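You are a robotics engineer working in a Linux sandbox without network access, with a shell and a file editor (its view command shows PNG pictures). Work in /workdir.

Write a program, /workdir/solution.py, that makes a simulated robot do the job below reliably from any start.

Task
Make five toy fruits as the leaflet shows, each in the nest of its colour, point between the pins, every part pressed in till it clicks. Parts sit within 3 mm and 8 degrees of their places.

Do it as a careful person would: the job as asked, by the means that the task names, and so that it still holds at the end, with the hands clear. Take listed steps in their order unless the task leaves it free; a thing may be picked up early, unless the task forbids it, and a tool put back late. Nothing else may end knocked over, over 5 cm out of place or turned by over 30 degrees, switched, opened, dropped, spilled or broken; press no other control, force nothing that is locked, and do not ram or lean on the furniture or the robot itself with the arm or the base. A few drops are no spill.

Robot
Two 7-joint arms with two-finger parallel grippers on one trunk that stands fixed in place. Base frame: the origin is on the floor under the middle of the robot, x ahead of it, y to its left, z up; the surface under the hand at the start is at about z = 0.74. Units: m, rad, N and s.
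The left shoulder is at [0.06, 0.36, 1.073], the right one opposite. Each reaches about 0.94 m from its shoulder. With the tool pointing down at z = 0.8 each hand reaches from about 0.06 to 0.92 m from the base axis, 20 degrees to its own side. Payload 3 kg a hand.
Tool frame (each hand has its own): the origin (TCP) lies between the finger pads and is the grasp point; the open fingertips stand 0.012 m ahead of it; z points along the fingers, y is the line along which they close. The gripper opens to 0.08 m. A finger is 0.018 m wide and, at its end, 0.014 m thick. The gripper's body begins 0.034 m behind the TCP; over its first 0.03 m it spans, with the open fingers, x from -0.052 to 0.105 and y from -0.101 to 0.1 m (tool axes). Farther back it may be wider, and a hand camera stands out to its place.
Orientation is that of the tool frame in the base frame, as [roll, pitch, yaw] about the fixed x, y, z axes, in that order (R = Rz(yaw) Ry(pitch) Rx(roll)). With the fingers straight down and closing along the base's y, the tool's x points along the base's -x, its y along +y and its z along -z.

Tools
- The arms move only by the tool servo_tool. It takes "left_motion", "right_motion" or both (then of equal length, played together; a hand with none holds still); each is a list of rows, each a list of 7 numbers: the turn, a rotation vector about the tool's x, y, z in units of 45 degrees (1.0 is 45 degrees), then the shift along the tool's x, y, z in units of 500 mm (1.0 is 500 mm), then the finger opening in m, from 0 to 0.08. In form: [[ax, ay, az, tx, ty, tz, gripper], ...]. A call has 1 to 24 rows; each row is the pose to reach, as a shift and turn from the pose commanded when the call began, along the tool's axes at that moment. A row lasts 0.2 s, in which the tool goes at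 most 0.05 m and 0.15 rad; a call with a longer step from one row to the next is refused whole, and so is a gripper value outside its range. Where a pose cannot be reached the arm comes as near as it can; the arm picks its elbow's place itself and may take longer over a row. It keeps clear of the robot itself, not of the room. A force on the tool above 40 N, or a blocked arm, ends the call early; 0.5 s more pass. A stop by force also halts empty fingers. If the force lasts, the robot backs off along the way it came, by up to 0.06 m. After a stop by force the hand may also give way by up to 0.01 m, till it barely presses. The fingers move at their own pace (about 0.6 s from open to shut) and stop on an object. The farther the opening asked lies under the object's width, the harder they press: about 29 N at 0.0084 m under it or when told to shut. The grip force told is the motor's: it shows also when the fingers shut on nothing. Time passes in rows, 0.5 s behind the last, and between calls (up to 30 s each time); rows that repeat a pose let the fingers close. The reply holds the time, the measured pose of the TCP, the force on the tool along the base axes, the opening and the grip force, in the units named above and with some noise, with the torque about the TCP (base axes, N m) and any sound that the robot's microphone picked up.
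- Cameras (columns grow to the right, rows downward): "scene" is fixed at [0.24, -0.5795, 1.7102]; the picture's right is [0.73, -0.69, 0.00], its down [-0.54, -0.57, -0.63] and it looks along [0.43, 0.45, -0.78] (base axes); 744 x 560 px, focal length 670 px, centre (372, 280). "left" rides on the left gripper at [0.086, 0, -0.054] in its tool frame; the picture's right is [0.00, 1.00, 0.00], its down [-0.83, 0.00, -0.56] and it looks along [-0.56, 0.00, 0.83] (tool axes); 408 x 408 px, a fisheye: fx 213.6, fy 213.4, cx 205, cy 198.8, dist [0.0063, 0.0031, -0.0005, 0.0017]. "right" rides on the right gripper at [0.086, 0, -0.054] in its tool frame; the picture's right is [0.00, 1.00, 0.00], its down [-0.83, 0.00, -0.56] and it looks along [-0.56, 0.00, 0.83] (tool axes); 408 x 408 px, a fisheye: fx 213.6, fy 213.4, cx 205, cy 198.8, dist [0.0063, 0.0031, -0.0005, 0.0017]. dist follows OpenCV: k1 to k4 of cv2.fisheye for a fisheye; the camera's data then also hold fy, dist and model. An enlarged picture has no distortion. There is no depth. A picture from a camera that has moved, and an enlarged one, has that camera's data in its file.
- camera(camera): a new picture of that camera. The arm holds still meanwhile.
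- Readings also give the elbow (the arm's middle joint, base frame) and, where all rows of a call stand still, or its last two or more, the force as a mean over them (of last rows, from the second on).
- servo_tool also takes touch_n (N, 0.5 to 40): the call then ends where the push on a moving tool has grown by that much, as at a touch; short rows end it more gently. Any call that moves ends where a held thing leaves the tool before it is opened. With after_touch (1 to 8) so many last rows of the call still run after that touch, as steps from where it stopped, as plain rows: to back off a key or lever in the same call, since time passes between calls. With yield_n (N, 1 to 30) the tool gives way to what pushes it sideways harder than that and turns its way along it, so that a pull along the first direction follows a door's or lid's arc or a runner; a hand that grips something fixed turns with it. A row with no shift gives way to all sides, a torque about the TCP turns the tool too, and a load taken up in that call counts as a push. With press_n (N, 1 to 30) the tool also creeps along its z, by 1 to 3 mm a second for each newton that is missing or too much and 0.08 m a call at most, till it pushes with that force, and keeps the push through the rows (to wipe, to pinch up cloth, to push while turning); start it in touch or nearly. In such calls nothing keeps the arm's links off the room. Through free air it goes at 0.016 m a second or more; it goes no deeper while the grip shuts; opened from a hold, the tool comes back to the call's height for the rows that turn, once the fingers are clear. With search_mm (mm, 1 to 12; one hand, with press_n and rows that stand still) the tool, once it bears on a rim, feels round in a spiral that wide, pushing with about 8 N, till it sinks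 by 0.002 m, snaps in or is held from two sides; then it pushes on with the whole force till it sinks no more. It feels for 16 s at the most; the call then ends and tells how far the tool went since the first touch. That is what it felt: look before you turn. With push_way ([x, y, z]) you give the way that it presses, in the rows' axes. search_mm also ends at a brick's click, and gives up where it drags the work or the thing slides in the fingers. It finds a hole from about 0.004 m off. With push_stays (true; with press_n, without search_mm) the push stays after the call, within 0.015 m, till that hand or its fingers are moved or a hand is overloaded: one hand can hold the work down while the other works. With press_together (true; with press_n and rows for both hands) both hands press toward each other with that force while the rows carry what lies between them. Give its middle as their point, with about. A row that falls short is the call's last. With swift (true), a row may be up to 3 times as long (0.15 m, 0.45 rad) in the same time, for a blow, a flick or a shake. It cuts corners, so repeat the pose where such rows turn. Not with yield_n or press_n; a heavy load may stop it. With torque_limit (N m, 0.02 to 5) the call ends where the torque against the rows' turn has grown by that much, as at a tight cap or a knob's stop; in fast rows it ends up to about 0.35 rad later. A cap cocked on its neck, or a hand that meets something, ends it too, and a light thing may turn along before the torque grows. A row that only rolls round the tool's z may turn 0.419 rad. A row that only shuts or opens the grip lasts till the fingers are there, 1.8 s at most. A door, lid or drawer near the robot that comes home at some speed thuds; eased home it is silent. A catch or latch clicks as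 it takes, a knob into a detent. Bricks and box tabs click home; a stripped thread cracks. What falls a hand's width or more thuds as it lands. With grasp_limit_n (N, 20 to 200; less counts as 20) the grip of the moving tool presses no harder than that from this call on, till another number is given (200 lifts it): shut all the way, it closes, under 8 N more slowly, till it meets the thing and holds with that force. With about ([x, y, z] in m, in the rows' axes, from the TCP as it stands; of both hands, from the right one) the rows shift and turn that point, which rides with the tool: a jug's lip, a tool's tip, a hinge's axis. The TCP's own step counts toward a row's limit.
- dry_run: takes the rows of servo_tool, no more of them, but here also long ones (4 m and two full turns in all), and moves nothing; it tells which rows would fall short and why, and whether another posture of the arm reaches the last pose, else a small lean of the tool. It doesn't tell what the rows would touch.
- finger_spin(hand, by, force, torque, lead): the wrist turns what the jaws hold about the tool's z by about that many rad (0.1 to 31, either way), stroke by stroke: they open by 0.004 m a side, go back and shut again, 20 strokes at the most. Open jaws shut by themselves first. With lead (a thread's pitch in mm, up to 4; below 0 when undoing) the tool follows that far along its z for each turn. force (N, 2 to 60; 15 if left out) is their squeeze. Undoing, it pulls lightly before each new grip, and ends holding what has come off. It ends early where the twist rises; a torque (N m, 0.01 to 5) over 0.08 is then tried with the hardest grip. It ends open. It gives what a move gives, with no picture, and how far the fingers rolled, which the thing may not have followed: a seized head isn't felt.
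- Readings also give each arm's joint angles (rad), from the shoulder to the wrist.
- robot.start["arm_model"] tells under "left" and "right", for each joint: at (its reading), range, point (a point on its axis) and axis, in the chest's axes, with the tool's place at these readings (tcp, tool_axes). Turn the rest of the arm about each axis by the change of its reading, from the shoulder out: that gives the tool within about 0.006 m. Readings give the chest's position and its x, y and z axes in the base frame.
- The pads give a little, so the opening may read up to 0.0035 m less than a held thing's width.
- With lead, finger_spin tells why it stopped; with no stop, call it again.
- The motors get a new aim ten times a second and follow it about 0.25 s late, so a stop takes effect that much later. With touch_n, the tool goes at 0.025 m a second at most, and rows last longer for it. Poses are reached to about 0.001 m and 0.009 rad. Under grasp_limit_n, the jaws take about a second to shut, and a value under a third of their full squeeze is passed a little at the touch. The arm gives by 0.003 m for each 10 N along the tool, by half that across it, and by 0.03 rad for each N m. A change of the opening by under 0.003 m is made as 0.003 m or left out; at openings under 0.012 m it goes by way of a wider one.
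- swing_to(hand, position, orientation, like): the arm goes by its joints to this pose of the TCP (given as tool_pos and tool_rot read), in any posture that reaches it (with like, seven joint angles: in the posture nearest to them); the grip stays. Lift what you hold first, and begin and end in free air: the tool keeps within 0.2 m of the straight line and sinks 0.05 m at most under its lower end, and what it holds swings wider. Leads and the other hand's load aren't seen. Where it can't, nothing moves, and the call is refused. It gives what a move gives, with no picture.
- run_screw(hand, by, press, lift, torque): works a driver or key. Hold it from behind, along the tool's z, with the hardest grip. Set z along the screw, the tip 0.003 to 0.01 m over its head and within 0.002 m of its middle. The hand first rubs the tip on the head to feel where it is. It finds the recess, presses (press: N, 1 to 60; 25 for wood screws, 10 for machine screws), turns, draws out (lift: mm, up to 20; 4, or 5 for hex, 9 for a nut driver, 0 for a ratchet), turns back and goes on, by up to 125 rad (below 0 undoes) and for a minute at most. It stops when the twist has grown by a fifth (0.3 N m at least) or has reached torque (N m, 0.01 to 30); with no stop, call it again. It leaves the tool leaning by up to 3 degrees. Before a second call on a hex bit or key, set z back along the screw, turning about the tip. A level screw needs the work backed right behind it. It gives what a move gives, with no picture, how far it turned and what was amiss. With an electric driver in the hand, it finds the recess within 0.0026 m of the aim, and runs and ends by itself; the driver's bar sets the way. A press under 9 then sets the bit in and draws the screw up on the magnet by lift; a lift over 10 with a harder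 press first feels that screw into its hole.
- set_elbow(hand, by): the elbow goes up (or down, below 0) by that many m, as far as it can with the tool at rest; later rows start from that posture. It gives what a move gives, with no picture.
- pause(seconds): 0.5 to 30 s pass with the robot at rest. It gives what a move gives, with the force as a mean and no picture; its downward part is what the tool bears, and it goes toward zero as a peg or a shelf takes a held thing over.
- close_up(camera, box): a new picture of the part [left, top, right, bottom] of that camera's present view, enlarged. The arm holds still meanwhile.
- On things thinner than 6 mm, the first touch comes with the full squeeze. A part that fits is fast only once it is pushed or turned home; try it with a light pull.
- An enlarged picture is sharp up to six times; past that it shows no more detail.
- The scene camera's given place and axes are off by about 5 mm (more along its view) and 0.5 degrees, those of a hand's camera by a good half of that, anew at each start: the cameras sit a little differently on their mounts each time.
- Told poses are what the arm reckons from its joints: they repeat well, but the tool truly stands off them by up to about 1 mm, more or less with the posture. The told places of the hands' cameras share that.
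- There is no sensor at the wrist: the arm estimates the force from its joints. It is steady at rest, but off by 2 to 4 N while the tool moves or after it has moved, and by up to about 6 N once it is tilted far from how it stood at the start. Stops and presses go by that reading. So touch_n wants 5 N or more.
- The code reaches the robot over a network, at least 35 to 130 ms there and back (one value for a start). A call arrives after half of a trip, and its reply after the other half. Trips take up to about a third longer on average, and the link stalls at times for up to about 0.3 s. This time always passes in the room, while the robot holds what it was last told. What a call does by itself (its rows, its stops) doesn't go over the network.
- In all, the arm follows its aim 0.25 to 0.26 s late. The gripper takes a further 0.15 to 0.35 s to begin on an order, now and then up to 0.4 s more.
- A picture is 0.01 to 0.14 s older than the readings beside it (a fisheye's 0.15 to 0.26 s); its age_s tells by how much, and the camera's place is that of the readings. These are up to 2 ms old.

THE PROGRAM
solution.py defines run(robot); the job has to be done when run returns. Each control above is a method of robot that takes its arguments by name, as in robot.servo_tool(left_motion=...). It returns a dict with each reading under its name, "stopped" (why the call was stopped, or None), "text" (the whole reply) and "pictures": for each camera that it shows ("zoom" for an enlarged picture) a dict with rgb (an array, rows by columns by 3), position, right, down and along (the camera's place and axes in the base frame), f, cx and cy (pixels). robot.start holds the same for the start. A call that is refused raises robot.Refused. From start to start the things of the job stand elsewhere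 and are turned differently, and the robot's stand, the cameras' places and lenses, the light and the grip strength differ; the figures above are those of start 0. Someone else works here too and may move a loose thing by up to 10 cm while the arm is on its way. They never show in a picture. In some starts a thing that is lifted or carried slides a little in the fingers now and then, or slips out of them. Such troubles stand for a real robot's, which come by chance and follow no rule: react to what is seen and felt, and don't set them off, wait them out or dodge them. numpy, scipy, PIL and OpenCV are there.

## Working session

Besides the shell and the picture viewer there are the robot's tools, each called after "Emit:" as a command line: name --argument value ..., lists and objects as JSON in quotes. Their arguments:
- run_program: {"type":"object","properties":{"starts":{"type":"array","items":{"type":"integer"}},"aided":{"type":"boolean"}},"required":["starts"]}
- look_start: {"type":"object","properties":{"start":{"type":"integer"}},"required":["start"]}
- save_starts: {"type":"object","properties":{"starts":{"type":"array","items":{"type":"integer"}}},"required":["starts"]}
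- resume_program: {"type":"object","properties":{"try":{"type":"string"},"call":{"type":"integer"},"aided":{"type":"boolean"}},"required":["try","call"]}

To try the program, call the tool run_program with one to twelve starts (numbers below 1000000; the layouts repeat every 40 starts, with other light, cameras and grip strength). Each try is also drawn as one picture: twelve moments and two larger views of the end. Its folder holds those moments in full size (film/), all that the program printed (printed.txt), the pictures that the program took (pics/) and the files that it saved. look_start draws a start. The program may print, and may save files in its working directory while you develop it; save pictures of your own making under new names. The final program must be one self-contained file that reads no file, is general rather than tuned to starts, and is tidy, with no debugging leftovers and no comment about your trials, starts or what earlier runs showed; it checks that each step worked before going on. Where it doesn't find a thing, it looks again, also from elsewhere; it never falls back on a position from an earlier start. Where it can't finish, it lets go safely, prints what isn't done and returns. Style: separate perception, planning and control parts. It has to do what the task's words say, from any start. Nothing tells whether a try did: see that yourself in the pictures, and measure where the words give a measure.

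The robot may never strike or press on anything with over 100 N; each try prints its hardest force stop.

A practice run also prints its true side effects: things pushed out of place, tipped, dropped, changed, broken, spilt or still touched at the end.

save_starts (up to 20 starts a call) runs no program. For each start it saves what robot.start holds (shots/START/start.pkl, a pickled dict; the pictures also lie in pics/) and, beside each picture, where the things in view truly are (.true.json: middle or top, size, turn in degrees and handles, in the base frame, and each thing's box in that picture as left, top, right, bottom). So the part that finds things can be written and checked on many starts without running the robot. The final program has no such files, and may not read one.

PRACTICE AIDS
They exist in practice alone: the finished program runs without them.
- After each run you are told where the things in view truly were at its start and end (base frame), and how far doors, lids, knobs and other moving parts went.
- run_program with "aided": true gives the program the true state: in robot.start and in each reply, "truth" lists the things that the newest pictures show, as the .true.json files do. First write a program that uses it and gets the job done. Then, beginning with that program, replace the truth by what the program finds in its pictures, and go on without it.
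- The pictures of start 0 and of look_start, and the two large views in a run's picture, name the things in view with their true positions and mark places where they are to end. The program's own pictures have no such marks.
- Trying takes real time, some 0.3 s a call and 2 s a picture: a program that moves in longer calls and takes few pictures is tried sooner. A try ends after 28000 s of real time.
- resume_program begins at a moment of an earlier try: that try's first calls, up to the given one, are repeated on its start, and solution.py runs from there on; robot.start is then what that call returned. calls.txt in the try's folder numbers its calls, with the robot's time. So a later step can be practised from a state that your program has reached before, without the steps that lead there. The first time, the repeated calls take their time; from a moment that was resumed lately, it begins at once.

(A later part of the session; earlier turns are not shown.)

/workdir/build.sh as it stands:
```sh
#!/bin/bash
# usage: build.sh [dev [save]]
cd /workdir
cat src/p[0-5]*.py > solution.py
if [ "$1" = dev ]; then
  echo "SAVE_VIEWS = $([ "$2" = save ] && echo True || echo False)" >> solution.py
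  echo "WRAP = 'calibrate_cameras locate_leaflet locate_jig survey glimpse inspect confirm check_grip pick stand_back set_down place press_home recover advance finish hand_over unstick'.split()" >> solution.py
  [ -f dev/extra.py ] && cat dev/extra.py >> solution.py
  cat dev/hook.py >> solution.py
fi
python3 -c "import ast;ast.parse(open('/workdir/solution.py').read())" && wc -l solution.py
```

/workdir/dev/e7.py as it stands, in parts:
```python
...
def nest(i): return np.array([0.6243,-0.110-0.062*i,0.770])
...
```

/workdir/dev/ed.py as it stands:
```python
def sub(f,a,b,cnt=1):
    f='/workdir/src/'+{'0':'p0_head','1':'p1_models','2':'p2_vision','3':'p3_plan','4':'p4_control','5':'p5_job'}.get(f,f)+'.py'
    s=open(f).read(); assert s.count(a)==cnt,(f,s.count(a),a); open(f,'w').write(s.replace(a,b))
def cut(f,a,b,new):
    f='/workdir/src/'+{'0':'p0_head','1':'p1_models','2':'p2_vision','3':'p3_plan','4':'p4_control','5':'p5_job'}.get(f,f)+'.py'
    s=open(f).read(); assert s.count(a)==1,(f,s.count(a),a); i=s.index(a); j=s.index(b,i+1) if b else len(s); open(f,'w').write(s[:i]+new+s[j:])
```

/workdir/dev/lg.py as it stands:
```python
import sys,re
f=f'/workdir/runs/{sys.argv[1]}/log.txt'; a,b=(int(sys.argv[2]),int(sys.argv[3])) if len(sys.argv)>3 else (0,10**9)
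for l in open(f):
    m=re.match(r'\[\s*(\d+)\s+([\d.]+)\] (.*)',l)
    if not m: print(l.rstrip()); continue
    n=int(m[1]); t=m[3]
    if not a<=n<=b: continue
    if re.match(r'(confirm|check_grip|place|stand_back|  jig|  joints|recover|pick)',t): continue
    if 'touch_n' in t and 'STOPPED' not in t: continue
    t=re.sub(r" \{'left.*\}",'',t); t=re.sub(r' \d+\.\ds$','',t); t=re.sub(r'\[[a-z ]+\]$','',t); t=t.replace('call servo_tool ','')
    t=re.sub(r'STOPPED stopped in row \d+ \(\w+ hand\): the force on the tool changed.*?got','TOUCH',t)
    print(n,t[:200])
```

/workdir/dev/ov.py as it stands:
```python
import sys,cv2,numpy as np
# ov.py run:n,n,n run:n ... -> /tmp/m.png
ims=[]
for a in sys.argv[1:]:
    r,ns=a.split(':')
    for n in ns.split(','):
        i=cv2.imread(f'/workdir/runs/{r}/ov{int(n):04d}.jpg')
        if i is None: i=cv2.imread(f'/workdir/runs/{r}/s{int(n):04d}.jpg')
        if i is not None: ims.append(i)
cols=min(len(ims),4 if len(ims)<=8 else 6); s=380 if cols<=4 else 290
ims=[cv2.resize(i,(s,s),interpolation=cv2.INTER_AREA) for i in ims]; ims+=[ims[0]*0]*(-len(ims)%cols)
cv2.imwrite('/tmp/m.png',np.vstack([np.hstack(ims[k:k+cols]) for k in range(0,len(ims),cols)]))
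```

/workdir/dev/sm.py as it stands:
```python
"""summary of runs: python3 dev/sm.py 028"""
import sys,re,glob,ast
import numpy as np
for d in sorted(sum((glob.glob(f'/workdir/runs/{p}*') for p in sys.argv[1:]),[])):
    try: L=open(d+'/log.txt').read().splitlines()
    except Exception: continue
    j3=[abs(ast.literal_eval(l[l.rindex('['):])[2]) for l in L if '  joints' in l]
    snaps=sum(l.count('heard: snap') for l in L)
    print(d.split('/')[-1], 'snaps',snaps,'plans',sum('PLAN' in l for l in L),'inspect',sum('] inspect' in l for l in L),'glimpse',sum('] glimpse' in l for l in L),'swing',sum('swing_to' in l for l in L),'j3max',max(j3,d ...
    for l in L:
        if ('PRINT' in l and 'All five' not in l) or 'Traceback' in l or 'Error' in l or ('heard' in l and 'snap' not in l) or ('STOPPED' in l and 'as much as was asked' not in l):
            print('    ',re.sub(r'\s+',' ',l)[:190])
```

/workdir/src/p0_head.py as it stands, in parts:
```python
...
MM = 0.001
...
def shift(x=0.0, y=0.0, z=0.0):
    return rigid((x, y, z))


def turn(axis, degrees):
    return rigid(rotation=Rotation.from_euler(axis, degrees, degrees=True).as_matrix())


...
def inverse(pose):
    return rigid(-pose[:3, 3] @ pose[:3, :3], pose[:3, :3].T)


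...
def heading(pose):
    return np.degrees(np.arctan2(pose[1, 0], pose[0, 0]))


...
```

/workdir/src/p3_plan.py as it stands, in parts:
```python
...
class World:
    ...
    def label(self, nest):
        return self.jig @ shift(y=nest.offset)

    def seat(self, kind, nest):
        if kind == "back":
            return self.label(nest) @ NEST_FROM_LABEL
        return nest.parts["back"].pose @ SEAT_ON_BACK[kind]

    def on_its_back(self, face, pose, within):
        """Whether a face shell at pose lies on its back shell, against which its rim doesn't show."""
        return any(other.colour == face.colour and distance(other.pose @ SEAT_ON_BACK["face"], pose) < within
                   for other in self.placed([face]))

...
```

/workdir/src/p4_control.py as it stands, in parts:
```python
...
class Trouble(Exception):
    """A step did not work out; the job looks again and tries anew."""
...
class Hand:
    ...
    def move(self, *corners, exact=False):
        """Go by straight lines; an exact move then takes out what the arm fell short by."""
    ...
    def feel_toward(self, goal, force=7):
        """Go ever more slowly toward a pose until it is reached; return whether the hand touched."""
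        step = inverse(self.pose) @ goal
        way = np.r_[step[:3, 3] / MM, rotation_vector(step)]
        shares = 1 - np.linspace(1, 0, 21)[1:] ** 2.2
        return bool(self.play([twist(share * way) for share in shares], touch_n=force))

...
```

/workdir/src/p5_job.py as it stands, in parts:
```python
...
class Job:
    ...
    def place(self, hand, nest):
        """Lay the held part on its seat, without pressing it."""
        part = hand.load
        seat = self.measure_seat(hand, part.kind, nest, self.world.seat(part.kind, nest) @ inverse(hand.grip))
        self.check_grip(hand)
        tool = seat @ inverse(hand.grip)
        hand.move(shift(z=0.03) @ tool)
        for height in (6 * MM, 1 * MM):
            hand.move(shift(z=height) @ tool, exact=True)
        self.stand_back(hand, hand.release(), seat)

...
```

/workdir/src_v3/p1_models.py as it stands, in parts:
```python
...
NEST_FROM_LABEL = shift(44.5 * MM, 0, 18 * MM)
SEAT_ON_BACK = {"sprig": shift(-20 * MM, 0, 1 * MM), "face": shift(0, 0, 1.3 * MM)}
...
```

```bash
cd /workdir; grep -n "" runs/047_start44/log.txt | awk -F'[][]' '{split($2,a," "); if (a[1]>=300 && a[1]<=324) print}' | cut -c1-330; python3 dev/ov.py 047_start44:308,317,318,319,329
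```

```text
223:[ 302  418.9]    call servo_tool {'press_n': 16}  ['heard: snap'] [-6.7, -2.0, 15.6] [0.6751, -0.1973, 0.783] 0.0187
224:[ 304  421.5] advance back green
225:[ 304  421.5] PLAN green back shell at (693.3,132.5,760.3) h-72.9 l0.1: right DEEP_HOLD az-22 p10 F -> seat cost 31 0.7s
226:[ 307  429.4] confirm right green back shell
227:[ 307  429.4]   joints right [0.517, 1.087, 0.187, 1.061, -0.03, 0.894, -0.873]
228:[ 308  429.4]   find1 back green q0.86 (693.6,131.1,760.7) h-74.2 l0.6  0.2s
229:[ 308  429.4] pick right green back shell right
230:[ 313  439.4]    call servo_tool {'touch_n': 7}  [] [0.4, 0.1, 1.3] [0.6934, 0.1297, 0.7673] 0.0432
231:[ 315  442.9]   grip d[-0.3 -0.1  6.8] r[174.4 -34.2 -15.4] 0.032
232:[ 315  442.9] place right green
233:[ 318  447.8]   jig q1.00 (630.6,-134.6,751.8) h-0.0 l0.0
234:[ 318  447.8] check_grip right
235:[ 319  447.8]   find1 back green q0.61 (638.8,-260.8,811.3) h0.1 l0.2  0.2s
236:[ 319  447.8]   find1 back green q0.75 (639.4,-261.0,811.8) h-0.1 l3.3  0.5s
237:[ 319  447.8]   slide d[-0.2  0.1 -0. ] r[-3.1 -0.5 -0.3] 0.032
238:[ 321  451.2]    call servo_tool {} STOPPED stopped in row 3 (right hand): the force on the tool passed its limit at 57 N (the readings are from after the stop); the commanded pose is now the measured one [] [0.8, 2.3, 4.3] [0.6808, -0.2528, 0.7882] 0.0065
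239:[ 321  451.2] PRINT Trouble: the right arm stopped in row 3 (right hand): the force on the tool passed its limit at 57 N (the readings are from after the stop); the commanded pose is now the measured one
240:[ 321  451.2] recover
241:[ 322  453.3]    call pause {'seconds': 1.5}  [] [7.2, 9.2, 6.8] [0.6807, -0.2528, 0.7878] 0.0055
242:[ 322  453.3] set_down right[ WARN:0@0.026] global loadsave.cpp:275 findDecoder imread_('/workdir/runs/047_start44/ov0317.jpg'): can't open/read file: check file path/integrity
[ WARN:0@0.026] global loadsave.cpp:275 findDecoder imread_('/workdir/runs/047_start44/s0317.jpg'): can't open/read file: check file path/integrity
```

View /tmp/m.png

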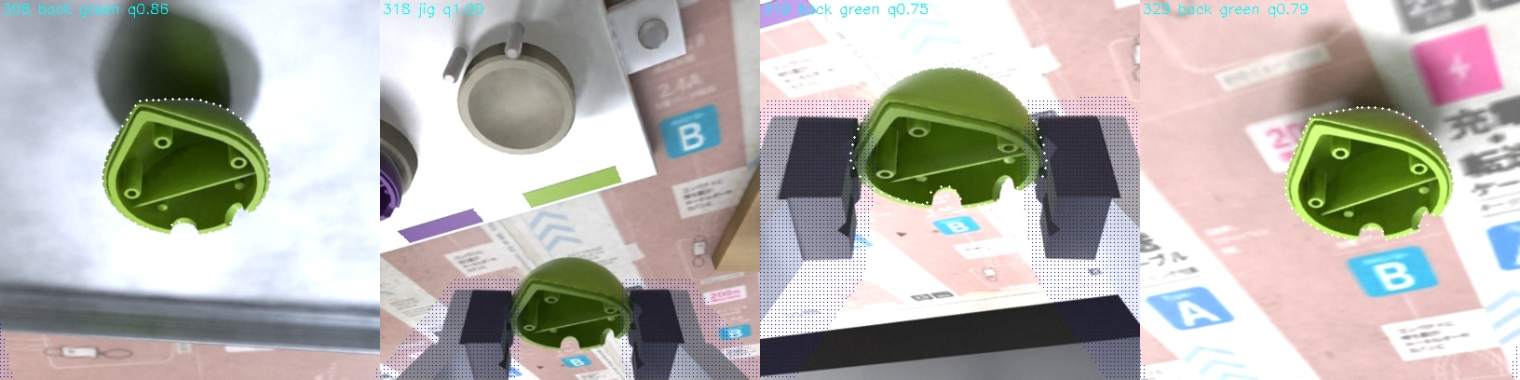

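```bash
cd /workdir/dev && python3 - <<'E'
from ed import *
sub('5','''        hand.move(shift(z=0.03) @ tool)
        for height in''','''        hand.move(shift(z=0.03) @ tool)
        if hand.feel_toward(shift(z=6 * MM) @ tool, force=8):
            raise Trouble(f"the {part} met something above its seat")
        for height in''')
cut('3','    def seat(self, kind, nest):','    def on_its_back','''    def seat(self, kind, nest):
        """Where a part belongs; one that goes on the back shell halves that shell's turn in the nest."""
        in_nest = self.label(nest) @ NEST_FROM_LABEL
        if kind == "back":
            return in_nest
        back = nest.parts["back"].pose
        return back @ SEAT_ON_BACK[kind] @ turn("z", heading(inverse(back) @ in_nest) / 2)

''')
E
cd .. && ./build.sh dev; python3 dev/lg.py 047_start42 150 300 | grep -v "glimpse\|pause\|advance" | cut -c1-130 | head -90
```

```text
1837 solution.py
150   seat orange q0.98 (675.0,-10.1,769.8) h-2.9 l0.1 -> (674.0,-9.7,769.7) h-3.3 l0.1 
151   find1 face orange q0.89 (676.2,-10.2,816.0) h-3.0 l0.2 
151   find1 face orange q0.91 (675.9,-10.1,816.2) h-2.5 l0.7 
151   slide d[ 1.   0.6 -1.2] r[0. 0. 0.] 0.0329
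160   find1 face orange q1.00 (673.9,-9.2,772.4) h-4.5 l0.1 
160   groove (673.9,-9.2,772.4) h-4.5 l0.1 -> (673.9,-9.2,772.4) h-5.5 l0.1 
160 press_home orange face shell orange
162   find1 face orange q1.00 (673.8,-9.8,772.3) h-5.1 l0.4 
162   groove (673.8,-9.8,772.3) h-5.1 l0.4 -> (673.8,-9.8,772.3) h-5.1 l0.4 
168    {'press_n': 16}  ['heard: snap'] [-4.6, -3.9, 17.3] [0.6748, -0.0098, 0.7999] 0.0
170 PLAN yellow back shell at (850.2,125.0,759.6) h-15.9 l1.0: left DEEP_HOLD az0 p-15  -> seat cost 22
176   find1 back yellow q0.99 (849.0,123.8,759.5) h-16.2 l0.6 
177   find1 back purple q0.81 (844.1,186.1,759.4) h158.6 l0.4 
178   find1 back green q0.89 (789.5,157.1,759.0) h-61.0 l1.5 
185   grip d[-0.1  0.3  7.4] r[  -0.2 -165.2    0.1] 0.0329
188   find1 back yellow q0.93 (620.3,-72.5,809.4) h-0.1 l0.1 
188   find1 back yellow q0.93 (618.4,-72.5,810.6) h-0.9 l2.5 
188   slide d[ 2.4 -0.2 -1.3] r[-0.  0. -0.] 0.0329
197   find1 back yellow q0.63 (678.1,-71.2,767.5) h9.2 l15.5 
197 inspect yellow back shell 
205   find3 back yellow q0.68 (674.6,-71.9,770.7) h8.6 l22.8 
205 PLAN yellow back shell at (674.6,-71.9,770.7) h8.6 l22.8: left DEEP_HOLD az-22 p-15  -> seat cost 65
208   find1 back yellow q0.78 (674.8,-71.8,770.3) h9.3 l20.4 
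214   grip d[-0.1  0.2  6.4] r[ -31.4 -162.1    4. ] 0.0326
217   find1 back yellow q0.39 (615.2,-67.6,815.0) h0.2 l0.1 
217   find1 back yellow q0.93 (616.7,-66.6,812.3) h-0.6 l12.9 
217 PRINT Trouble: the yellow back shell has shifted in the fingers
218 set_down left
220    {'touch_n': 6} TOUCH [] [0.1, -0.1, 2.9] [0.5286, -0.0337, 0.7616] 0.0326
224   find1 back yellow q0.85 (531.7,-36.7,755.8) h-0.2 l0.5 
224 PLAN yellow back shell at (531.7,-36.7,755.8) h-0.2 l0.5: left DEEP_HOLD az0 p0  -> seat cost 1
226   find1 back yellow q0.94 (531.6,-36.5,756.0) h0.0 l0.4 
233   grip d[0.3 0.  7. ] r[   0.1 -179.9   -0.1] 0.0329
236   find1 back yellow q0.91 (629.3,-71.9,811.8) h0.0 l0.2 
236   find1 back yellow q0.93 (629.3,-71.9,811.8) h-0.1 l0.1 
236   slide d[ 0.1 -0.  -0.3] r[ 0.  0. -0.] 0.0329
245   find1 back yellow q0.95 (675.0,-72.3,770.8) h-1.6 l0.8 
245 press_home yellow back shell yellow
247   find1 back yellow q0.95 (675.2,-72.1,770.8) h-1.7 l0.8 
251    {'press_n': 16}  ['heard: snap'] [-6.8, 5.2, 16.7] [0.6755, -0.0721, 0.7825] 0.0178
253 PLAN red back shell at (735.7,128.3,758.5) h68.1 l1.3: left DEEP_HOLD az0 p-5  -> seat cost 7
257   find1 back red q0.93 (734.9,128.5,759.7) h68.8 l0.3 
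258   find1 back green q0.87 (790.0,157.9,758.9) h-61.9 l1.4 
265   grip d[-0.1  0.2  7.1] r[  -0.5 -175.     0.7] 0.0329
269   find1 back red q0.93 (627.6,-133.7,809.7) h-0.3 l0.3 
269   find1 back red q0.93 (625.8,-133.6,811.4) h3.5 l2.6 
269   slide d[ 2.4 -0.2 -2.2] r[-0.  0. -0.] 0.0329
280   find1 back red q0.89 (674.8,-134.3,770.6) h23.3 l0.6 
280 PLAN red back shell at (674.8,-134.3,770.6) h23.3 l0.6: right DEEP_HOLD az0 p0  -> seat cost 4
286   find1 back red q0.84 (674.4,-133.8,771.0) h23.3 l0.4 
293   grip d[0.1 0.8 7.3] r[  0.3 179.8  -0. ] 0.0329
296   find1 back red q0.96 (630.5,-134.5,812.3) h0.2 l0.1 
296   find1 back red q0.95 (630.3,-134.4,812.4) h0.1 l0.4 
296   slide d[ 0.6 -0.8 -0.2] r[-0.  0. -0.] 0.0329
```

Emit:
run_program --starts '[46,47,48,49,50,51,52]'

```text
start 46: the program ran to its end; ended at 1020 s after 682 calls; force stops 0; side effects: none; picture: runs/048_start46/film.png
truly, at the start (base frame, m): orange back shell middle [0.555, 0.185, 0.752], turned -36.0 degrees; dark leaf sprig middle [0.729, -0.034, 0.758], turned -84.0 degrees; orange face shell middle [0.698, -0.387, 0.768], turned -123.0 degrees; yellow back shell middle [0.692, 0.186, 0.752], turned -76.0 degrees; dark leaf sprig middle [0.731, -0.094, 0.758], turned -95.0 degrees; yellow face shell middle [0.755, -0.427, 0.768], turned -68.0 degrees; red back shell middle [0.588, 0.134, 0.752], turned 9.0 degrees; dark leaf sprig middle [0.734, -0.158, 0.758], turned -86.0 degrees; red face shell middle [0.637, -0.369, 0.768], turned -93.0 degrees; purple back shell middle [0.65, 0.236, 0.752], turned 99.0 degrees; dark leaf sprig middle [0.736, -0.22, 0.758], turned -80.0 degrees; purple face shell middle [0.633, -0.437, 0.768], turned -153.0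 degrees; green back shell middle [0.623, 0.182, 0.752], turned -121.0 degrees; dark leaf sprig middle [0.738, -0.281, 0.758], turned -91.0 degrees; green face shell middle [0.697, -0.45, 0.768], turned -88.0 degrees; sprig rest middle [0.734, -0.157, 0.748], turned -88.0 degrees
truly, at the end (base frame, m): orange back shell middle [0.628, -0.01, 0.762], turned -91.0 degrees; dark leaf sprig middle [0.605, -0.01, 0.771], turned -90.0 degrees; orange face shell middle [0.628, -0.01, 0.78], turned -92.0 degrees; yellow back shell middle [0.628, -0.072, 0.762], turned -87.0 degrees; dark leaf sprig middle [0.605, -0.073, 0.771], turned -89.0 degrees; yellow face shell middle [0.628, -0.072, 0.78], turned -88.0 degrees; red back shell middle [0.628, -0.134, 0.762], turned -89.0 degrees; dark leaf sprig middle [0.605, -0.134, 0.771], turned -90.0 degrees; red face shell middle [0.628, -0.134, 0.78], turned -90.0 degrees; purple back shell middle [0.628, -0.196, 0.762], turned -91.0 degrees; dark leaf sprig middle [0.605, -0.196, 0.771], turned -90.0 degrees; purple face shell middle [0.628, -0.196, 0.78], turned -90.0 degrees; green back shell middle [0.628, -0.258, 0.762], turned -90.0 degrees; dark leaf sprig middle [0.605, -0.258, 0.771], turned -89.0 degrees; green face shell middle [0.628, -0.258, 0.78], turned -90.0 degrees; peg board middle [0.687, -0.414, 0.756], turned -103.0 degrees
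All five fruits are made.
calls 682 time 1019.9

start 47: the program ran to its end; ended at 1046 s after 675 calls; force stops 0; side effects: none; picture: runs/048_start47/film.png
truly, at the start (base frame, m): orange back shell middle [0.506, 0.132, 0.752], turned -79.0 degrees; dark leaf sprig middle [0.779, -0.048, 0.758], turned -93.0 degrees; orange face shell middle [0.632, -0.484, 0.768], turned -130.0 degrees; yellow back shell middle [0.607, 0.039, 0.752], turned -119.0 degrees; dark leaf sprig middle [0.771, -0.108, 0.758], turned -104.0 degrees; yellow face shell middle [0.683, -0.531, 0.768], turned -75.0 degrees; red back shell middle [0.496, 0.072, 0.752], turned -34.0 degrees; dark leaf sprig middle [0.763, -0.171, 0.758], turned -95.0 degrees; red face shell middle [0.573, -0.459, 0.768], turned -100.0 degrees; purple back shell middle [0.611, 0.104, 0.752], turned 56.0 degrees; dark leaf sprig middle [0.755, -0.233, 0.758], turned -89.0 degrees; purple face shell middle [0.561, -0.526, 0.768], turned -160.0 degrees; green back shell middle [0.554, 0.083, 0.752], turned -164.0 degrees; dark leaf sprig middle [0.747, -0.293, 0.758], turned -100.0 degrees; green face shell middle [0.622, -0.546, 0.768], turned -95.0 degrees; small steel tray middle [0.552, 0.087, 0.747], turned -14.0 degrees
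truly, at the end (base frame, m): orange back shell middle [0.628, -0.11, 0.762], turned -89.0 degrees; dark leaf sprig middle [0.605, -0.11, 0.771], turned -91.0 degrees; orange face shell middle [0.628, -0.11, 0.78], turned -87.0 degrees; yellow back shell middle [0.628, -0.172, 0.762], turned -90.0 degrees; dark leaf sprig middle [0.605, -0.172, 0.771], turned -90.0 degrees; yellow face shell middle [0.628, -0.172, 0.78], turned -90.0 degrees; red back shell middle [0.628, -0.234, 0.762], turned -88.0 degrees; dark leaf sprig middle [0.605, -0.235, 0.771], turned -89.0 degrees; red face shell middle [0.628, -0.234, 0.78], turned -87.0 degrees; purple back shell middle [0.628, -0.296, 0.762], turned -93.0 degrees; dark leaf sprig middle [0.605, -0.295, 0.771], turned -92.0 degrees; purple face shell middle [0.628, -0.296, 0.78], turned -91.0 degrees; green back shell middle [0.628, -0.358, 0.762], turned -92.0 degrees; dark leaf sprig middle [0.605, -0.358, 0.771], turned -90.0 degrees; green face shell middle [0.628, -0.358, 0.78], turned -92.0 degrees; peg board middle [0.618, -0.509, 0.756], turned -110.0 degrees
All five fruits are made.
calls 675 time 1046.3

start 48: the program ran to its end; ended at 1014 s after 702 calls; force stops 0; side effects: none; picture: runs/048_start48/film.png
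truly, at the start (base frame, m): orange back shell middle [0.578, 0.181, 0.752], turned -52.0 degrees; dark leaf sprig middle [0.747, -0.056, 0.758], turned -86.0 degrees; orange face shell middle [0.655, -0.436, 0.768], turned -122.0 degrees; yellow back shell middle [0.71, 0.144, 0.752], turned -92.0 degrees; dark leaf sprig middle [0.748, -0.116, 0.758], turned -97.0 degrees; yellow face shell middle [0.711, -0.476, 0.768], turned -67.0 degrees; red back shell middle [0.596, 0.123, 0.752], turned -7.0 degrees; dark leaf sprig middle [0.748, -0.18, 0.758], turned -88.0 degrees; red face shell middle [0.593, -0.419, 0.768], turned -92.0 degrees; purple back shell middle [0.684, 0.203, 0.752], turned 83.0 degrees; dark leaf sprig middle [0.749, -0.243, 0.758], turned -82.0 degrees; purple face shell middle [0.589, -0.487, 0.768], turned -152.0 degrees; green back shell middle [0.643, 0.159, 0.752], turned -137.0 degrees; dark leaf sprig middle [0.749, -0.303, 0.758], turned -93.0 degrees; green face shell middle [0.653, -0.499, 0.768], turned -87.0 degrees; small steel tray middle [0.639, 0.161, 0.747], turned 13.0 degrees
truly, at the end (base frame, m): orange back shell middle [0.628, -0.01, 0.762], turned -87.0 degrees; dark leaf sprig middle [0.605, -0.011, 0.771], turned -86.0 degrees; orange face shell middle [0.628, -0.01, 0.78], turned -89.0 degrees; yellow back shell middle [0.628, -0.072, 0.762], turned -92.0 degrees; dark leaf sprig middle [0.605, -0.071, 0.771], turned -92.0 degrees; yellow face shell middle [0.628, -0.072, 0.78], turned -91.0 degrees; red back shell middle [0.628, -0.134, 0.762], turned -90.0 degrees; dark leaf sprig middle [0.605, -0.134, 0.771], turned -88.0 degrees; red face shell middle [0.628, -0.134, 0.78], turned -91.0 degrees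; purple back shell middle [0.628, -0.196, 0.762], turned -90.0 degrees; dark leaf sprig middle [0.605, -0.196, 0.771], turned -91.0 degrees; purple face shell middle [0.628, -0.196, 0.78], turned -90.0 degrees; green back shell middle [0.628, -0.258, 0.762], turned -90.0 degrees; dark leaf sprig middle [0.605, -0.258, 0.771], turned -90.0 degrees; green face shell middle [0.628, -0.258, 0.78], turned -91.0 degrees; peg board middle [0.644, -0.463, 0.756], turned -102.0 degrees
Trouble: the orange back shell slipped out of the fingers
All five fruits are made.
calls 702 time 1013.5

start 49: the program ran to its end; ended at 1076 s after 722 calls; force stops 0; side effects: none; picture: runs/048_start49/film.png
truly, at the start (base frame, m): orange back shell middle [0.587, 0.171, 0.752], turned -32.0 degrees; dark leaf sprig middle [0.864, -0.053, 0.758], turned -86.0 degrees; orange face shell middle [0.706, -0.389, 0.768], turned -106.0 degrees; yellow back shell middle [0.724, 0.182, 0.752], turned -72.0 degrees; dark leaf sprig middle [0.864, -0.113, 0.758], turned -97.0 degrees; yellow face shell middle [0.771, -0.412, 0.768], turned -51.0 degrees; red back shell middle [0.624, 0.123, 0.752], turned 13.0 degrees; dark leaf sprig middle [0.864, -0.176, 0.758], turned -88.0 degrees; red face shell middle [0.642, -0.39, 0.768], turned -76.0 degrees; purple back shell middle [0.679, 0.228, 0.752], turned 103.0 degrees; dark leaf sprig middle [0.864, -0.239, 0.758], turned -82.0 degrees; purple face shell middle [0.658, -0.456, 0.768], turned -136.0 degrees; green back shell middle [0.656, 0.173, 0.752], turned -117.0 degrees; dark leaf sprig middle [0.864, -0.3, 0.758], turned -93.0 degrees; green face shell middle [0.723, -0.45, 0.768], turned -71.0 degrees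; small steel tray middle [0.651, 0.173, 0.747], turned 33.0 degrees
truly, at the end (base frame, m): orange back shell middle [0.728, -0.01, 0.762], turned -89.0 degrees; dark leaf sprig middle [0.705, -0.01, 0.771], turned -90.0 degrees; orange face shell middle [0.728, -0.01, 0.78], turned -90.0 degrees; yellow back shell middle [0.728, -0.072, 0.762], turned -87.0 degrees; dark leaf sprig middle [0.705, -0.073, 0.771], turned -88.0 degrees; yellow face shell middle [0.728, -0.072, 0.78], turned -88.0 degrees; red back shell middle [0.728, -0.134, 0.762], turned -90.0 degrees; dark leaf sprig middle [0.705, -0.134, 0.771], turned -89.0 degrees; red face shell middle [0.728, -0.134, 0.78], turned -90.0 degrees; purple back shell middle [0.728, -0.196, 0.762], turned -90.0 degrees; dark leaf sprig middle [0.705, -0.196, 0.771], turned -90.0 degrees; purple face shell middle [0.728, -0.196, 0.78], turned -90.0 degrees; green back shell middle [0.728, -0.258, 0.762], turned -91.0 degrees; dark leaf sprig middle [0.705, -0.258, 0.771], turned -91.0 degrees; green face shell middle [0.728, -0.258, 0.78], turned -90.0 degrees; peg board middle [0.703, -0.418, 0.756], turned -86.0 degrees
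Trouble: the fingers missed the purple back shell
All five fruits are made.
calls 722 time 1075.8

start 50: the program ran to its end; ended at 1213 s after 770 calls; force stops 0; side effects: none; picture: runs/048_start50/film.png
truly, at the start (base frame, m): orange back shell middle [0.748, 0.264, 0.752], turned -96.0 degrees; dark leaf sprig middle [0.832, 0.03, 0.758], turned -84.0 degrees; orange face shell middle [0.643, -0.371, 0.768], turned -121.0 degrees; yellow back shell middle [0.818, 0.146, 0.752], turned -136.0 degrees; dark leaf sprig middle [0.834, -0.03, 0.758], turned -95.0 degrees; yellow face shell middle [0.7, -0.41, 0.768], turned -66.0 degrees; red back shell middle [0.721, 0.21, 0.752], turned -51.0 degrees; dark leaf sprig middle [0.836, -0.093, 0.758], turned -86.0 degrees; red face shell middle [0.581, -0.355, 0.768], turned -91.0 degrees; purple back shell middle [0.84, 0.207, 0.752], turned 39.0 degrees; dark leaf sprig middle [0.838, -0.156, 0.758], turned -80.0 degrees; purple face shell middle [0.579, -0.422, 0.768], turned -151.0 degrees; green back shell middle [0.78, 0.203, 0.752], turned 179.0 degrees; dark leaf sprig middle [0.839, -0.216, 0.758], turned -91.0 degrees; green face shell middle [0.643, -0.434, 0.768], turned -86.0 degrees; small steel tray middle [0.779, 0.207, 0.747], turned -31.0 degrees
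truly, at the end (base frame, m): orange back shell middle [0.728, 0.04, 0.762], turned -89.0 degrees; dark leaf sprig middle [0.705, 0.04, 0.771], turned -89.0 degrees; orange face shell middle [0.728, 0.04, 0.78], turned -89.0 degrees; yellow back shell middle [0.728, -0.022, 0.762], turned -87.0 degrees; dark leaf sprig middle [0.705, -0.023, 0.771], turned -88.0 degrees; yellow face shell middle [0.728, -0.022, 0.78], turned -88.0 degrees; red back shell middle [0.728, -0.084, 0.762], turned -91.0 degrees; dark leaf sprig middle [0.705, -0.084, 0.771], turned -93.0 degrees; red face shell middle [0.728, -0.084, 0.78], turned -90.0 degrees; purple back shell middle [0.728, -0.146, 0.762], turned -89.0 degrees; dark leaf sprig middle [0.705, -0.146, 0.771], turned -91.0 degrees; purple face shell middle [0.728, -0.146, 0.78], turned -89.0 degrees; green back shell middle [0.728, -0.208, 0.762], turned -88.0 degrees; dark leaf sprig middle [0.705, -0.209, 0.771], turned -87.0 degrees; green face shell middle [0.728, -0.208, 0.78], turned -88.0 degrees; peg board middle [0.632, -0.398, 0.756], turned -101.0 degrees
Trouble: the purple face shell has shifted in the fingers
All five fruits are made.
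calls 770 time 1213.1

start 51: the program ran to its end; ended at 1442 s after 946 calls; force stops 5, the hardest at 56 N; side effects: fruit sprig green is still touched; picture: runs/048_start51/film.png
truly, at the start (base frame, m): orange back shell middle [0.569, 0.256, 0.752], turned -34.0 degrees; dark leaf sprig middle [0.759, 0.019, 0.758], turned -87.0 degrees; orange face shell middle [0.731, -0.35, 0.768], turned -97.0 degrees; yellow back shell middle [0.706, 0.26, 0.752], turned -74.0 degrees; dark leaf sprig middle [0.759, -0.042, 0.758], turned -98.0 degrees; yellow face shell middle [0.799, -0.362, 0.768], turned -42.0 degrees; red back shell middle [0.604, 0.206, 0.752], turned 11.0 degrees; dark leaf sprig middle [0.758, -0.105, 0.758], turned -89.0 degrees; red face shell middle [0.668, -0.361, 0.768], turned -67.0 degrees; purple back shell middle [0.664, 0.309, 0.752], turned 101.0 degrees; dark leaf sprig middle [0.757, -0.168, 0.758], turned -83.0 degrees; purple face shell middle [0.694, -0.424, 0.768], turned -127.0 degrees; green back shell middle [0.638, 0.255, 0.752], turned -119.0 degrees; dark leaf sprig middle [0.757, -0.228, 0.758], turned -94.0 degrees; green face shell middle [0.757, -0.408, 0.768], turned -62.0 degrees; small steel tray middle [0.634, 0.255, 0.747], turned 31.0 degrees
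truly, at the end (base frame, m): orange back shell middle [0.678, 0.04, 0.762], turned -90.0 degrees; dark leaf sprig middle [0.655, 0.04, 0.771], turned -90.0 degrees; orange face shell middle [0.678, 0.04, 0.78], turned -89.0 degrees; yellow back shell middle [0.678, -0.022, 0.762], turned -90.0 degrees; dark leaf sprig middle [0.655, -0.022, 0.771], turned -90.0 degrees; yellow face shell middle [0.678, -0.022, 0.78], turned -89.0 degrees; red back shell middle [0.678, -0.084, 0.762], turned -90.0 degrees; dark leaf sprig middle [0.655, -0.084, 0.771], turned -89.0 degrees; red face shell middle [0.678, -0.084, 0.78], turned -92.0 degrees; purple back shell middle [0.678, -0.146, 0.762], turned -90.0 degrees; dark leaf sprig middle [0.655, -0.146, 0.771], turned -92.0 degrees; purple face shell middle [0.678, -0.146, 0.78], turned -92.0 degrees; green back shell middle [0.678, -0.208, 0.762], turned -90.0 degrees; dark leaf sprig middle [0.421, 0.485, 0.996], turned 7.0 degrees; green face shell middle [0.757, -0.408, 0.768], turned -62.0 degrees; small steel tray middle [0.634, 0.255, 0.747], turned 31.0 degrees
Trouble: the right arm stopped in row 3 (left hand): the force on the tool passed its limit at 56 N (the readings are from after the stop); the commanded pose is now the measured one
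While recovering: the right arm stopped in row 4 (left hand): the force on the tool passed its limit at 41 N (the readings are from after the stop); the commanded pose is now the measured one
While recovering: the right arm stopped in row 4 (left hand): the force on the tool passed its limit at 42 N (the readings are from after the stop); the commanded pose is now the measured one
While recovering: the right arm stopped in row 4 (left hand): the force on the tool passed its limit at 43 N (the readings are from after the stop); the commanded pose is now the measured one
Trouble: the left arm stopped in row 7 (left hand): the force on the tool passed its limit at 50 N (the readings are from after the stop); the commanded pose is now the measured one
The sprig of the green fruit was not found.
Trouble: the yellow face shell has shifted in the fingers
The sprig of the green fruit was not found.
Not done: green sprig, green face
calls 946 time 1441.9

start 52: the program ran to its end; ended at 1530 s after 991 calls; force stops 0; side effects: none; picture: runs/048_start52/film.png
truly, at the start (base frame, m): orange back shell middle [0.716, 0.326, 0.752], turned -79.0 degrees; dark leaf sprig middle [0.813, 0.051, 0.758], turned -93.0 degrees; orange face shell middle [0.59, -0.334, 0.768], turned -89.0 degrees; yellow back shell middle [0.817, 0.233, 0.752], turned -119.0 degrees; dark leaf sprig middle [0.806, -0.009, 0.758], turned -104.0 degrees; yellow face shell middle [0.659, -0.337, 0.768], turned -34.0 degrees; red back shell middle [0.706, 0.266, 0.752], turned -34.0 degrees; dark leaf sprig middle [0.798, -0.071, 0.758], turned -95.0 degrees; red face shell middle [0.529, -0.354, 0.768], turned -59.0 degrees; purple back shell middle [0.821, 0.297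, 0.752], turned 56.0 degrees; dark leaf sprig middle [0.791, -0.134, 0.758], turned -89.0 degrees; purple face shell middle [0.563, -0.412, 0.768], turned -119.0 degrees; green back shell middle [0.765, 0.277, 0.752], turned -164.0 degrees; dark leaf sprig middle [0.784, -0.194, 0.758], turned -100.0 degrees; green face shell middle [0.623, -0.388, 0.768], turned -54.0 degrees; sprig rest middle [0.798, -0.071, 0.748], turned -97.0 degrees
truly, at the end (base frame, m): orange back shell middle [0.678, 0.09, 0.762], turned -90.0 degrees; dark leaf sprig middle [0.655, 0.09, 0.771], turned -92.0 degrees; orange face shell middle [0.678, 0.09, 0.78], turned -92.0 degrees; yellow back shell middle [0.678, 0.028, 0.762], turned -91.0 degrees; dark leaf sprig middle [0.655, 0.028, 0.771], turned -91.0 degrees; yellow face shell middle [0.678, 0.028, 0.78], turned -89.0 degrees; red back shell middle [0.678, -0.034, 0.762], turned -87.0 degrees; dark leaf sprig middle [0.655, -0.035, 0.771], turned -89.0 degrees; red face shell middle [0.678, -0.034, 0.78], turned -89.0 degrees; purple back shell middle [0.678, -0.096, 0.762], turned -90.0 degrees; dark leaf sprig middle [0.655, -0.096, 0.771], turned -90.0 degrees; purple face shell middle [0.678, -0.096, 0.78], turned -90.0 degrees; green back shell middle [0.678, -0.158, 0.762], turned -90.0 degrees; dark leaf sprig middle [0.655, -0.158, 0.771], turned -93.0 degrees; green face shell middle [0.678, -0.158, 0.78], turned -90.0 degrees; peg board middle [0.595, -0.363, 0.756], turned -69.0 degrees
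Trouble: the purple back shell slipped out of the fingers
Trouble: the right arm stopped in row 12 (right hand): the arm was blocked; the commanded pose is now the measured one
While recovering: the right arm stopped in row 2 (right hand): the arm was blocked; the commanded pose is now the measured one
While recovering: the right arm stopped in row 2 (right hand): the arm was blocked; the commanded pose is now the measured one
While recovering: the right arm stopped in row 2 (right hand): the arm was blocked (forearm on something outside); the commanded pose is now the measured one
Trouble: the right arm stopped in row 10 (right hand): the held thing left the tool; the commanded pose is now the measured one
Trouble: the sprig slipped out of the fingers
All five fruits are made.
calls 991 time 1530.0
```

```bash
cd /workdir && python3 dev/sm.py 048 | cut -c1-150; n=$(grep "passed its limit" runs/048_start51/log.txt | head -1 | sed 's/^\[ *\([0-9]*\).*/\1/'); python3 dev/lg.py 048_start51 $((n-62)) $((n+16)) | cut -c1-250
```

```text
048_start46 snaps 15 plans 18 inspect 1 glimpse 2 swing 1 j3max 0.56 [ 682 1019.9] END cpu 50.141190636
048_start47 snaps 15 plans 18 inspect 0 glimpse 2 swing 0 j3max 0.719 [ 675 1046.3] END cpu 46.719821563
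048_start48 snaps 15 plans 18 inspect 1 glimpse 4 swing 0 j3max 0.607 [ 702 1013.5] END cpu 57.306296006
     [ 74 71.9] call servo_tool {'touch_n': 8} STOPPED stopped in row 8 (left hand): the held thing left the tool; the commanded pose is now the measu
     [ 74 71.9] PRINT Trouble: the orange back shell slipped out of the fingers
048_start49 snaps 15 plans 19 inspect 2 glimpse 5 swing 1 j3max 0.703 [ 722 1075.8] END cpu 62.107702364
     [ 317 461.2] PRINT Trouble: the fingers missed the purple back shell
048_start50 snaps 15 plans 24 inspect 1 glimpse 2 swing 0 j3max 0.464 [ 770 1213.1] END cpu 56.231338097
     [ 698 1096.7] PRINT Trouble: the purple face shell has shifted in the fingers
048_start51 snaps 13 plans 18 inspect 14 glimpse 19 swing 2 j3max 0.768 [ 946 1441.9] END cpu 83.424753659
     [ 542 815.4] call servo_tool {} STOPPED stopped in row 3 (left hand): the force on the tool passed its limit at 56 N (the readings are from after
     [ 542 815.4] PRINT Trouble: the right arm stopped in row 3 (left hand): the force on the tool passed its limit at 56 N (the readings are from aft
     [ 544 818.7] call servo_tool {} STOPPED stopped in row 4 (left hand): the force on the tool passed its limit at 41 N (the readings are from after
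     [ 544 818.7] PRINT While recovering: the right arm stopped in row 4 (left hand): the force on the tool passed its limit at 41 N (the readings are
     [ 546 822.1] call servo_tool {} STOPPED stopped in row 4 (left hand): the force on the tool passed its limit at 42 N (the readings are from after
     [ 546 822.1] PRINT While recovering: the right arm stopped in row 4 (left hand): the force on the tool passed its limit at 42 N (the readings are
     [ 548 825.4] call servo_tool {} STOPPED stopped in row 4 (left hand): the force on the tool passed its limit at 43 N (the readings are from after
     [ 548 825.4] PRINT While recovering: the right arm stopped in row 4 (left hand): the force on the tool passed its limit at 43 N (the readings are
     [ 550 828.7] call servo_tool {} STOPPED stopped in row 7 (left hand): the force on the tool passed its limit at 50 N (the readings are from after
     [ 550 828.7] PRINT Trouble: the left arm stopped in row 7 (left hand): the force on the tool passed its limit at 50 N (the readings are from afte
     [ 693 1047.8] PRINT The sprig of the green fruit was not found.
     [ 710 1078.4] PRINT Trouble: the yellow face shell has shifted in the fingers
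     [ 945 1436.3] PRINT The sprig of the green fruit was not found.
     [ 945 1436.3] PRINT Not done: green sprig, green face
048_start52 snaps 15 plans 24 inspect 8 glimpse 12 swing 0 j3max 0.693 [ 991 1530.0] END cpu 114.192469627
     [ 332 511.0] PRINT Trouble: the purple back shell slipped out of the fingers
     [ 518 802.2] call servo_tool {} STOPPED stopped in row 12 (right hand): the arm was blocked; the commanded pose is now the measured one [] [2.7, 
     [ 518 802.2] PRINT Trouble: the right arm stopped in row 12 (right hand): the arm was blocked; the commanded pose is now the measured one
     [ 520 805.2] call servo_tool {} STOPPED stopped in row 2 (right hand): the arm was blocked; the commanded pose is now the measured one [] [2.0, -
     [ 520 805.2] PRINT While recovering: the right arm stopped in row 2 (right hand): the arm was blocked; the commanded pose is now the measured one
     [ 522 808.1] call servo_tool {} STOPPED stopped in row 2 (right hand): the arm was blocked; the commanded pose is now the measured one [] [3.1, -
     [ 522 808.1] PRINT While recovering: the right arm stopped in row 2 (right hand): the arm was blocked; the commanded pose is now the measured one
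     [ 524 811.0] call servo_tool {} STOPPED stopped in row 2 (right hand): the arm was blocked (forearm on something outside); the commanded pose is 
     [ 524 811.0] PRINT While recovering: the right arm stopped in row 2 (right hand): the arm was blocked (forearm on something outside); the command
     [ 525 812.5] call servo_tool {} ['heard: thud'] [-0.4, -1.5, 0.6] [0.529, 0.0137, 0.8889] 0.0396
     [ 595 932.7] call servo_tool {} STOPPED stopped in row 10 (right hand): the held thing left the tool; the commanded pose is now the measured one 
     [ 595 932.7] PRINT Trouble: the right arm stopped in row 10 (right hand): the held thing left the tool; the commanded pose is now the measured on
     [ 753 1169.1] call servo_tool {} STOPPED stopped in row 8 (right hand): the held thing left the tool; the commanded pose is now the measured one 
     [ 753 1169.1] PRINT Trouble: the sprig slipped out of the fingers
482   find1 sprig leaf q0.98 (757.5,-228.5,759.0) h-4.0 l5.6 
489   grip d[-10.7  -0.4   5.1] r[  0.1 179.8   0. ] 0.0382
491   seat green q0.98 (674.7,-208.1,770.5) h-0.1 l0.0 -> (675.2,-208.5,770.7) h0.4 l0.0 
492   find1 sprig leaf q0.88 (684.6,-208.5,825.5) h0.0 l0.1 
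492   find1 sprig leaf q0.79 (685.4,-208.6,825.1) h-0.1 l0.7 
492   slide d[-0.9  0.4  1.9] r[ 0. -0. -0.] 0.0382
504   find1 sprig leaf q0.86 (655.2,-208.4,773.0) h3.8 l0.3 
504 advance sprig green
504 PLAN sprig at (655.2,-208.4,773.0) h3.8 l0.3: right LEAF_HOLD az0 p0  -> seat cost 0
506   find1 sprig leaf q0.87 (655.2,-208.5,773.3) h4.2 l0.5 
513   grip d[-10.1   0.3   5.8] r[  0.  179.8   0.1] 0.0377
515   seat green q0.98 (675.2,-208.5,770.7) h0.4 l0.0 -> (675.0,-208.4,770.8) h0.3 l0.1 
516   find1 sprig leaf q0.34 (684.9,-207.9,822.4) h-0.0 l0.1 
516   find1 sprig leaf q0.89 (684.0,-208.2,822.8) h-0.7 l4.9 
516   slide d[-1.1 -0.4 -0.9] r[-0.1  5.1 -0.7] 0.0374
528   find1 sprig leaf q0.00 (655.0,-208.5,771.8) h0.1 l0.1 
529 hand_over right
536   find1 sprig leaf q0.56 (490.1,0.1,889.2) h0.2 l89.9 
536   find1 sprig leaf q0.83 (489.5,-0.1,888.9) h-0.8 l89.7 
536   slide d[-0.8 -0.1  0.3] r[-0.1 -1.  -3.3] 0.0367
541    {'touch_n': 20} TOUCH [] [2.1, -0.8, -7.0] [0.4783, -0.0203, 0.8822] 0.0792
542    {} STOPPED stopped in row 3 (left hand): the force on the tool passed its limit at 56 N (the readings are from after the stop); the commanded pose is now the measured one [] [0.8, -3.0, -1.9] [0.47
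542 PRINT Trouble: the right arm stopped in row 3 (left hand): the force on the tool passed its limit at 56 N (the readings are from after the stop); the commanded pose is now the measured one
543    call pause {'seconds': 1.5}  [] [1.3, -1.3, -3.4] [0.4715, -0.0421, 0.8856] 0.0797
544    {} STOPPED stopped in row 4 (left hand): the force on the tool passed its limit at 41 N (the readings are from after the stop); the commanded pose is now the measured one [] [-0.1, -2.8, -2.5] [0.4
544 PRINT While recovering: the right arm stopped in row 4 (left hand): the force on the tool passed its limit at 41 N (the readings are from after the stop); the commanded pose is now the measured one
545    call pause {'seconds': 1.5}  [] [1.4, -2.1, -2.4] [0.4654, -0.0628, 0.8889] 0.0799
546    {} STOPPED stopped in row 4 (left hand): the force on the tool passed its limit at 42 N (the readings are from after the stop); the commanded pose is now the measured one [] [1.6, -1.9, -3.3] [0.45
546 PRINT While recovering: the right arm stopped in row 4 (left hand): the force on the tool passed its limit at 42 N (the readings are from after the stop); the commanded pose is now the measured one
547    call pause {'seconds': 1.5}  [] [1.1, -1.5, -2.8] [0.4599, -0.0841, 0.8925] 0.0799
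548    {} STOPPED stopped in row 4 (left hand): the force on the tool passed its limit at 43 N (the readings are from after the stop); the commanded pose is now the measured one [] [1.2, -1.9, -1.1] [0.45
548 PRINT While recovering: the right arm stopped in row 4 (left hand): the force on the tool passed its limit at 43 N (the readings are from after the stop); the commanded pose is now the measured one
549 advance sprig green
549 survey 
549 glimpse   
550    {} STOPPED stopped in row 7 (left hand): the force on the tool passed its limit at 50 N (the readings are from after the stop); the commanded pose is now the measured one [] [2.8, 7.3, 0.4] [0.4621
550 PRINT Trouble: the left arm stopped in row 7 (left hand): the force on the tool passed its limit at 50 N (the readings are from after the stop); the commanded pose is now the measured one
551    call pause {'seconds': 1.5}  [] [4.0, -4.8, -2.4] [0.4477, -0.09, 0.9011] 0.0797
556    call swing_to {'hand': 'right', 'position': [0.4465, -0.1275, 0.9699], 'orientation': [1.7, 0.019, 3.128], 'like': [0, 0, 0, 2, 0, 1, 0]}  [] [1.6, -1.3, -3.2] [0.4466, -0.1276, 0.9698] 0.0797
556 advance sprig green
556 survey 
556 glimpse   
```

```bash
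cd /workdir && n=$(grep "blocked" runs/048_start52/log.txt | head -1 | sed 's/^\[ *\([0-9]*\).*/\1/'); grep leaflet runs/048_start52/log.txt;  awk -F'[][]' -v n=$n '{split($2,a," "); if (a[1]>=n-45 && a[1]<=n+22) print}' runs/048_start52/log.txt | grep -v "confirm\|advance" | cut -c1-260
```

```text
[  12   13.3] locate_leaflet
[  17   22.5]   leaflet q0.57 (913.8,-154.2,740.0) h-6.0 l0.0 3.9s
[ 477  738.3]   find1 face red q0.94 (527.8,-355.9,758.0) h29.6 l10.1  0.2s
[ 478  738.3]   find1 face yellow q0.97 (658.1,-339.9,760.5) h55.5 l0.9  0.2s
[ 479  738.3]   find1 face green q0.91 (622.2,-390.6,759.0) h35.4 l1.9  0.2s
[ 480  738.3]   find1 face green q0.87 (555.0,-128.6,735.9) h129.3 l0.6  0.2s
[ 481  738.3]   find1 sprig leaf q0.90 (786.5,-194.0,758.2) h-9.9 l6.0  0.2s
[ 482  738.3]   find1 sprig leaf q0.86 (793.2,-133.9,758.7) h0.9 l6.4  0.2s
[ 483  738.3]   find1 sprig leaf q0.88 (800.6,-71.4,758.6) h-4.9 l6.2  0.2s
[ 484  738.3]   find1 sprig leaf q0.81 (809.7,-7.3,757.3) h-13.4 l6.6  0.3s
[ 485  738.3]   find1 face purple q0.92 (561.8,-412.2,756.4) h-28.7 l1.4  0.2s
[ 485  738.3] glimpse   
[ 494  747.5]   find1 face green q0.94 (554.2,-134.7,736.2) h129.9 l2.9  0.4s
[ 494  747.5] inspect green back shell 
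[ 503  764.7]   find3 back green q0.77 (552.5,-130.6,739.9) h129.4 l178.3  3.1s
[ 503  764.7] PLAN green back shell at (552.5,-130.6,739.9) h129.4 l178.3: left DEEP_HOLD az-42 p-180  -> other hand cost 146 0.9s
[ 505  775.2]   joints left [1.131, 0.876, -0.424, 1.557, 0.487, 0.826, 0.351]
[ 506  775.2]   find1 back green q0.97 (553.6,-130.8,738.7) h129.0 l177.8  0.2s
[ 506  775.2] pick left green back shell left
[ 511  785.2]    call servo_tool {'touch_n': 7}  [] [-0.6, 1.3, 4.5] [0.5539, -0.1311, 0.7528] 0.0381
[ 513  788.0]   grip d[ 0.9  0.4 14.1] r[ 0.2 -0.1 42. ] 0.0326
[ 513  788.0] hand_over left
[ 518  802.2]    call servo_tool {} STOPPED stopped in row 12 (right hand): the arm was blocked; the commanded pose is now the measured one [] [2.7, -2.8, 1.1] [0.4864, -0.2355, 0.9322] 0.0461
[ 518  802.2] PRINT Trouble: the right arm stopped in row 12 (right hand): the arm was blocked; the commanded pose is now the measured one
[ 518  802.2] recover
[ 519  804.4]    call pause {'seconds': 1.5}  [] [2.6, -2.5, 1.8] [0.4863, -0.2353, 0.9322] 0.0461
[ 520  805.2]    call servo_tool {} STOPPED stopped in row 2 (right hand): the arm was blocked; the commanded pose is now the measured one [] [2.0, -3.4, 2.0] [0.4853, -0.2333, 0.935] 0.0461
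[ 520  805.2] PRINT While recovering: the right arm stopped in row 2 (right hand): the arm was blocked; the commanded pose is now the measured one
[ 521  807.2]    call pause {'seconds': 1.5}  [] [2.0, -3.4, 1.9] [0.4853, -0.2333, 0.935] 0.0461
[ 522  808.1]    call servo_tool {} STOPPED stopped in row 2 (right hand): the arm was blocked; the commanded pose is now the measured one [] [3.1, -2.6, 2.0] [0.4851, -0.2328, 0.9371] 0.0461
[ 522  808.1] PRINT While recovering: the right arm stopped in row 2 (right hand): the arm was blocked; the commanded pose is now the measured one
[ 523  810.1]    call pause {'seconds': 1.5}  [] [2.9, -2.7, 2.0] [0.4851, -0.2328, 0.9371] 0.0461
[ 524  811.0]    call servo_tool {} STOPPED stopped in row 2 (right hand): the arm was blocked (forearm on something outside); the commanded pose is now the measured one [] [3.0, -3.2, 1.1] [0.4855, -0.2329, 0.9383] 0.0461
[ 524  811.0] PRINT While recovering: the right arm stopped in row 2 (right hand): the arm was blocked (forearm on something outside); the commanded pose is now the measured one
[ 525  812.5]    call servo_tool {}  ['heard: thud'] [-0.4, -1.5, 0.6] [0.529, 0.0137, 0.8889] 0.0396
[ 525  812.5] survey 
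[ 525  812.5] glimpse   
[ 538  828.5]   find1 face red q0.90 (527.6,-355.9,758.6) h29.5 l10.8  0.2s
[ 539  828.5]   find1 face yellow q0.99 (657.8,-339.9,760.9) h55.5 l0.9  0.2s
[ 540  828.5]   find1 face green q0.90 (622.0,-390.3,759.8) h35.4 l1.8  0.2s
```

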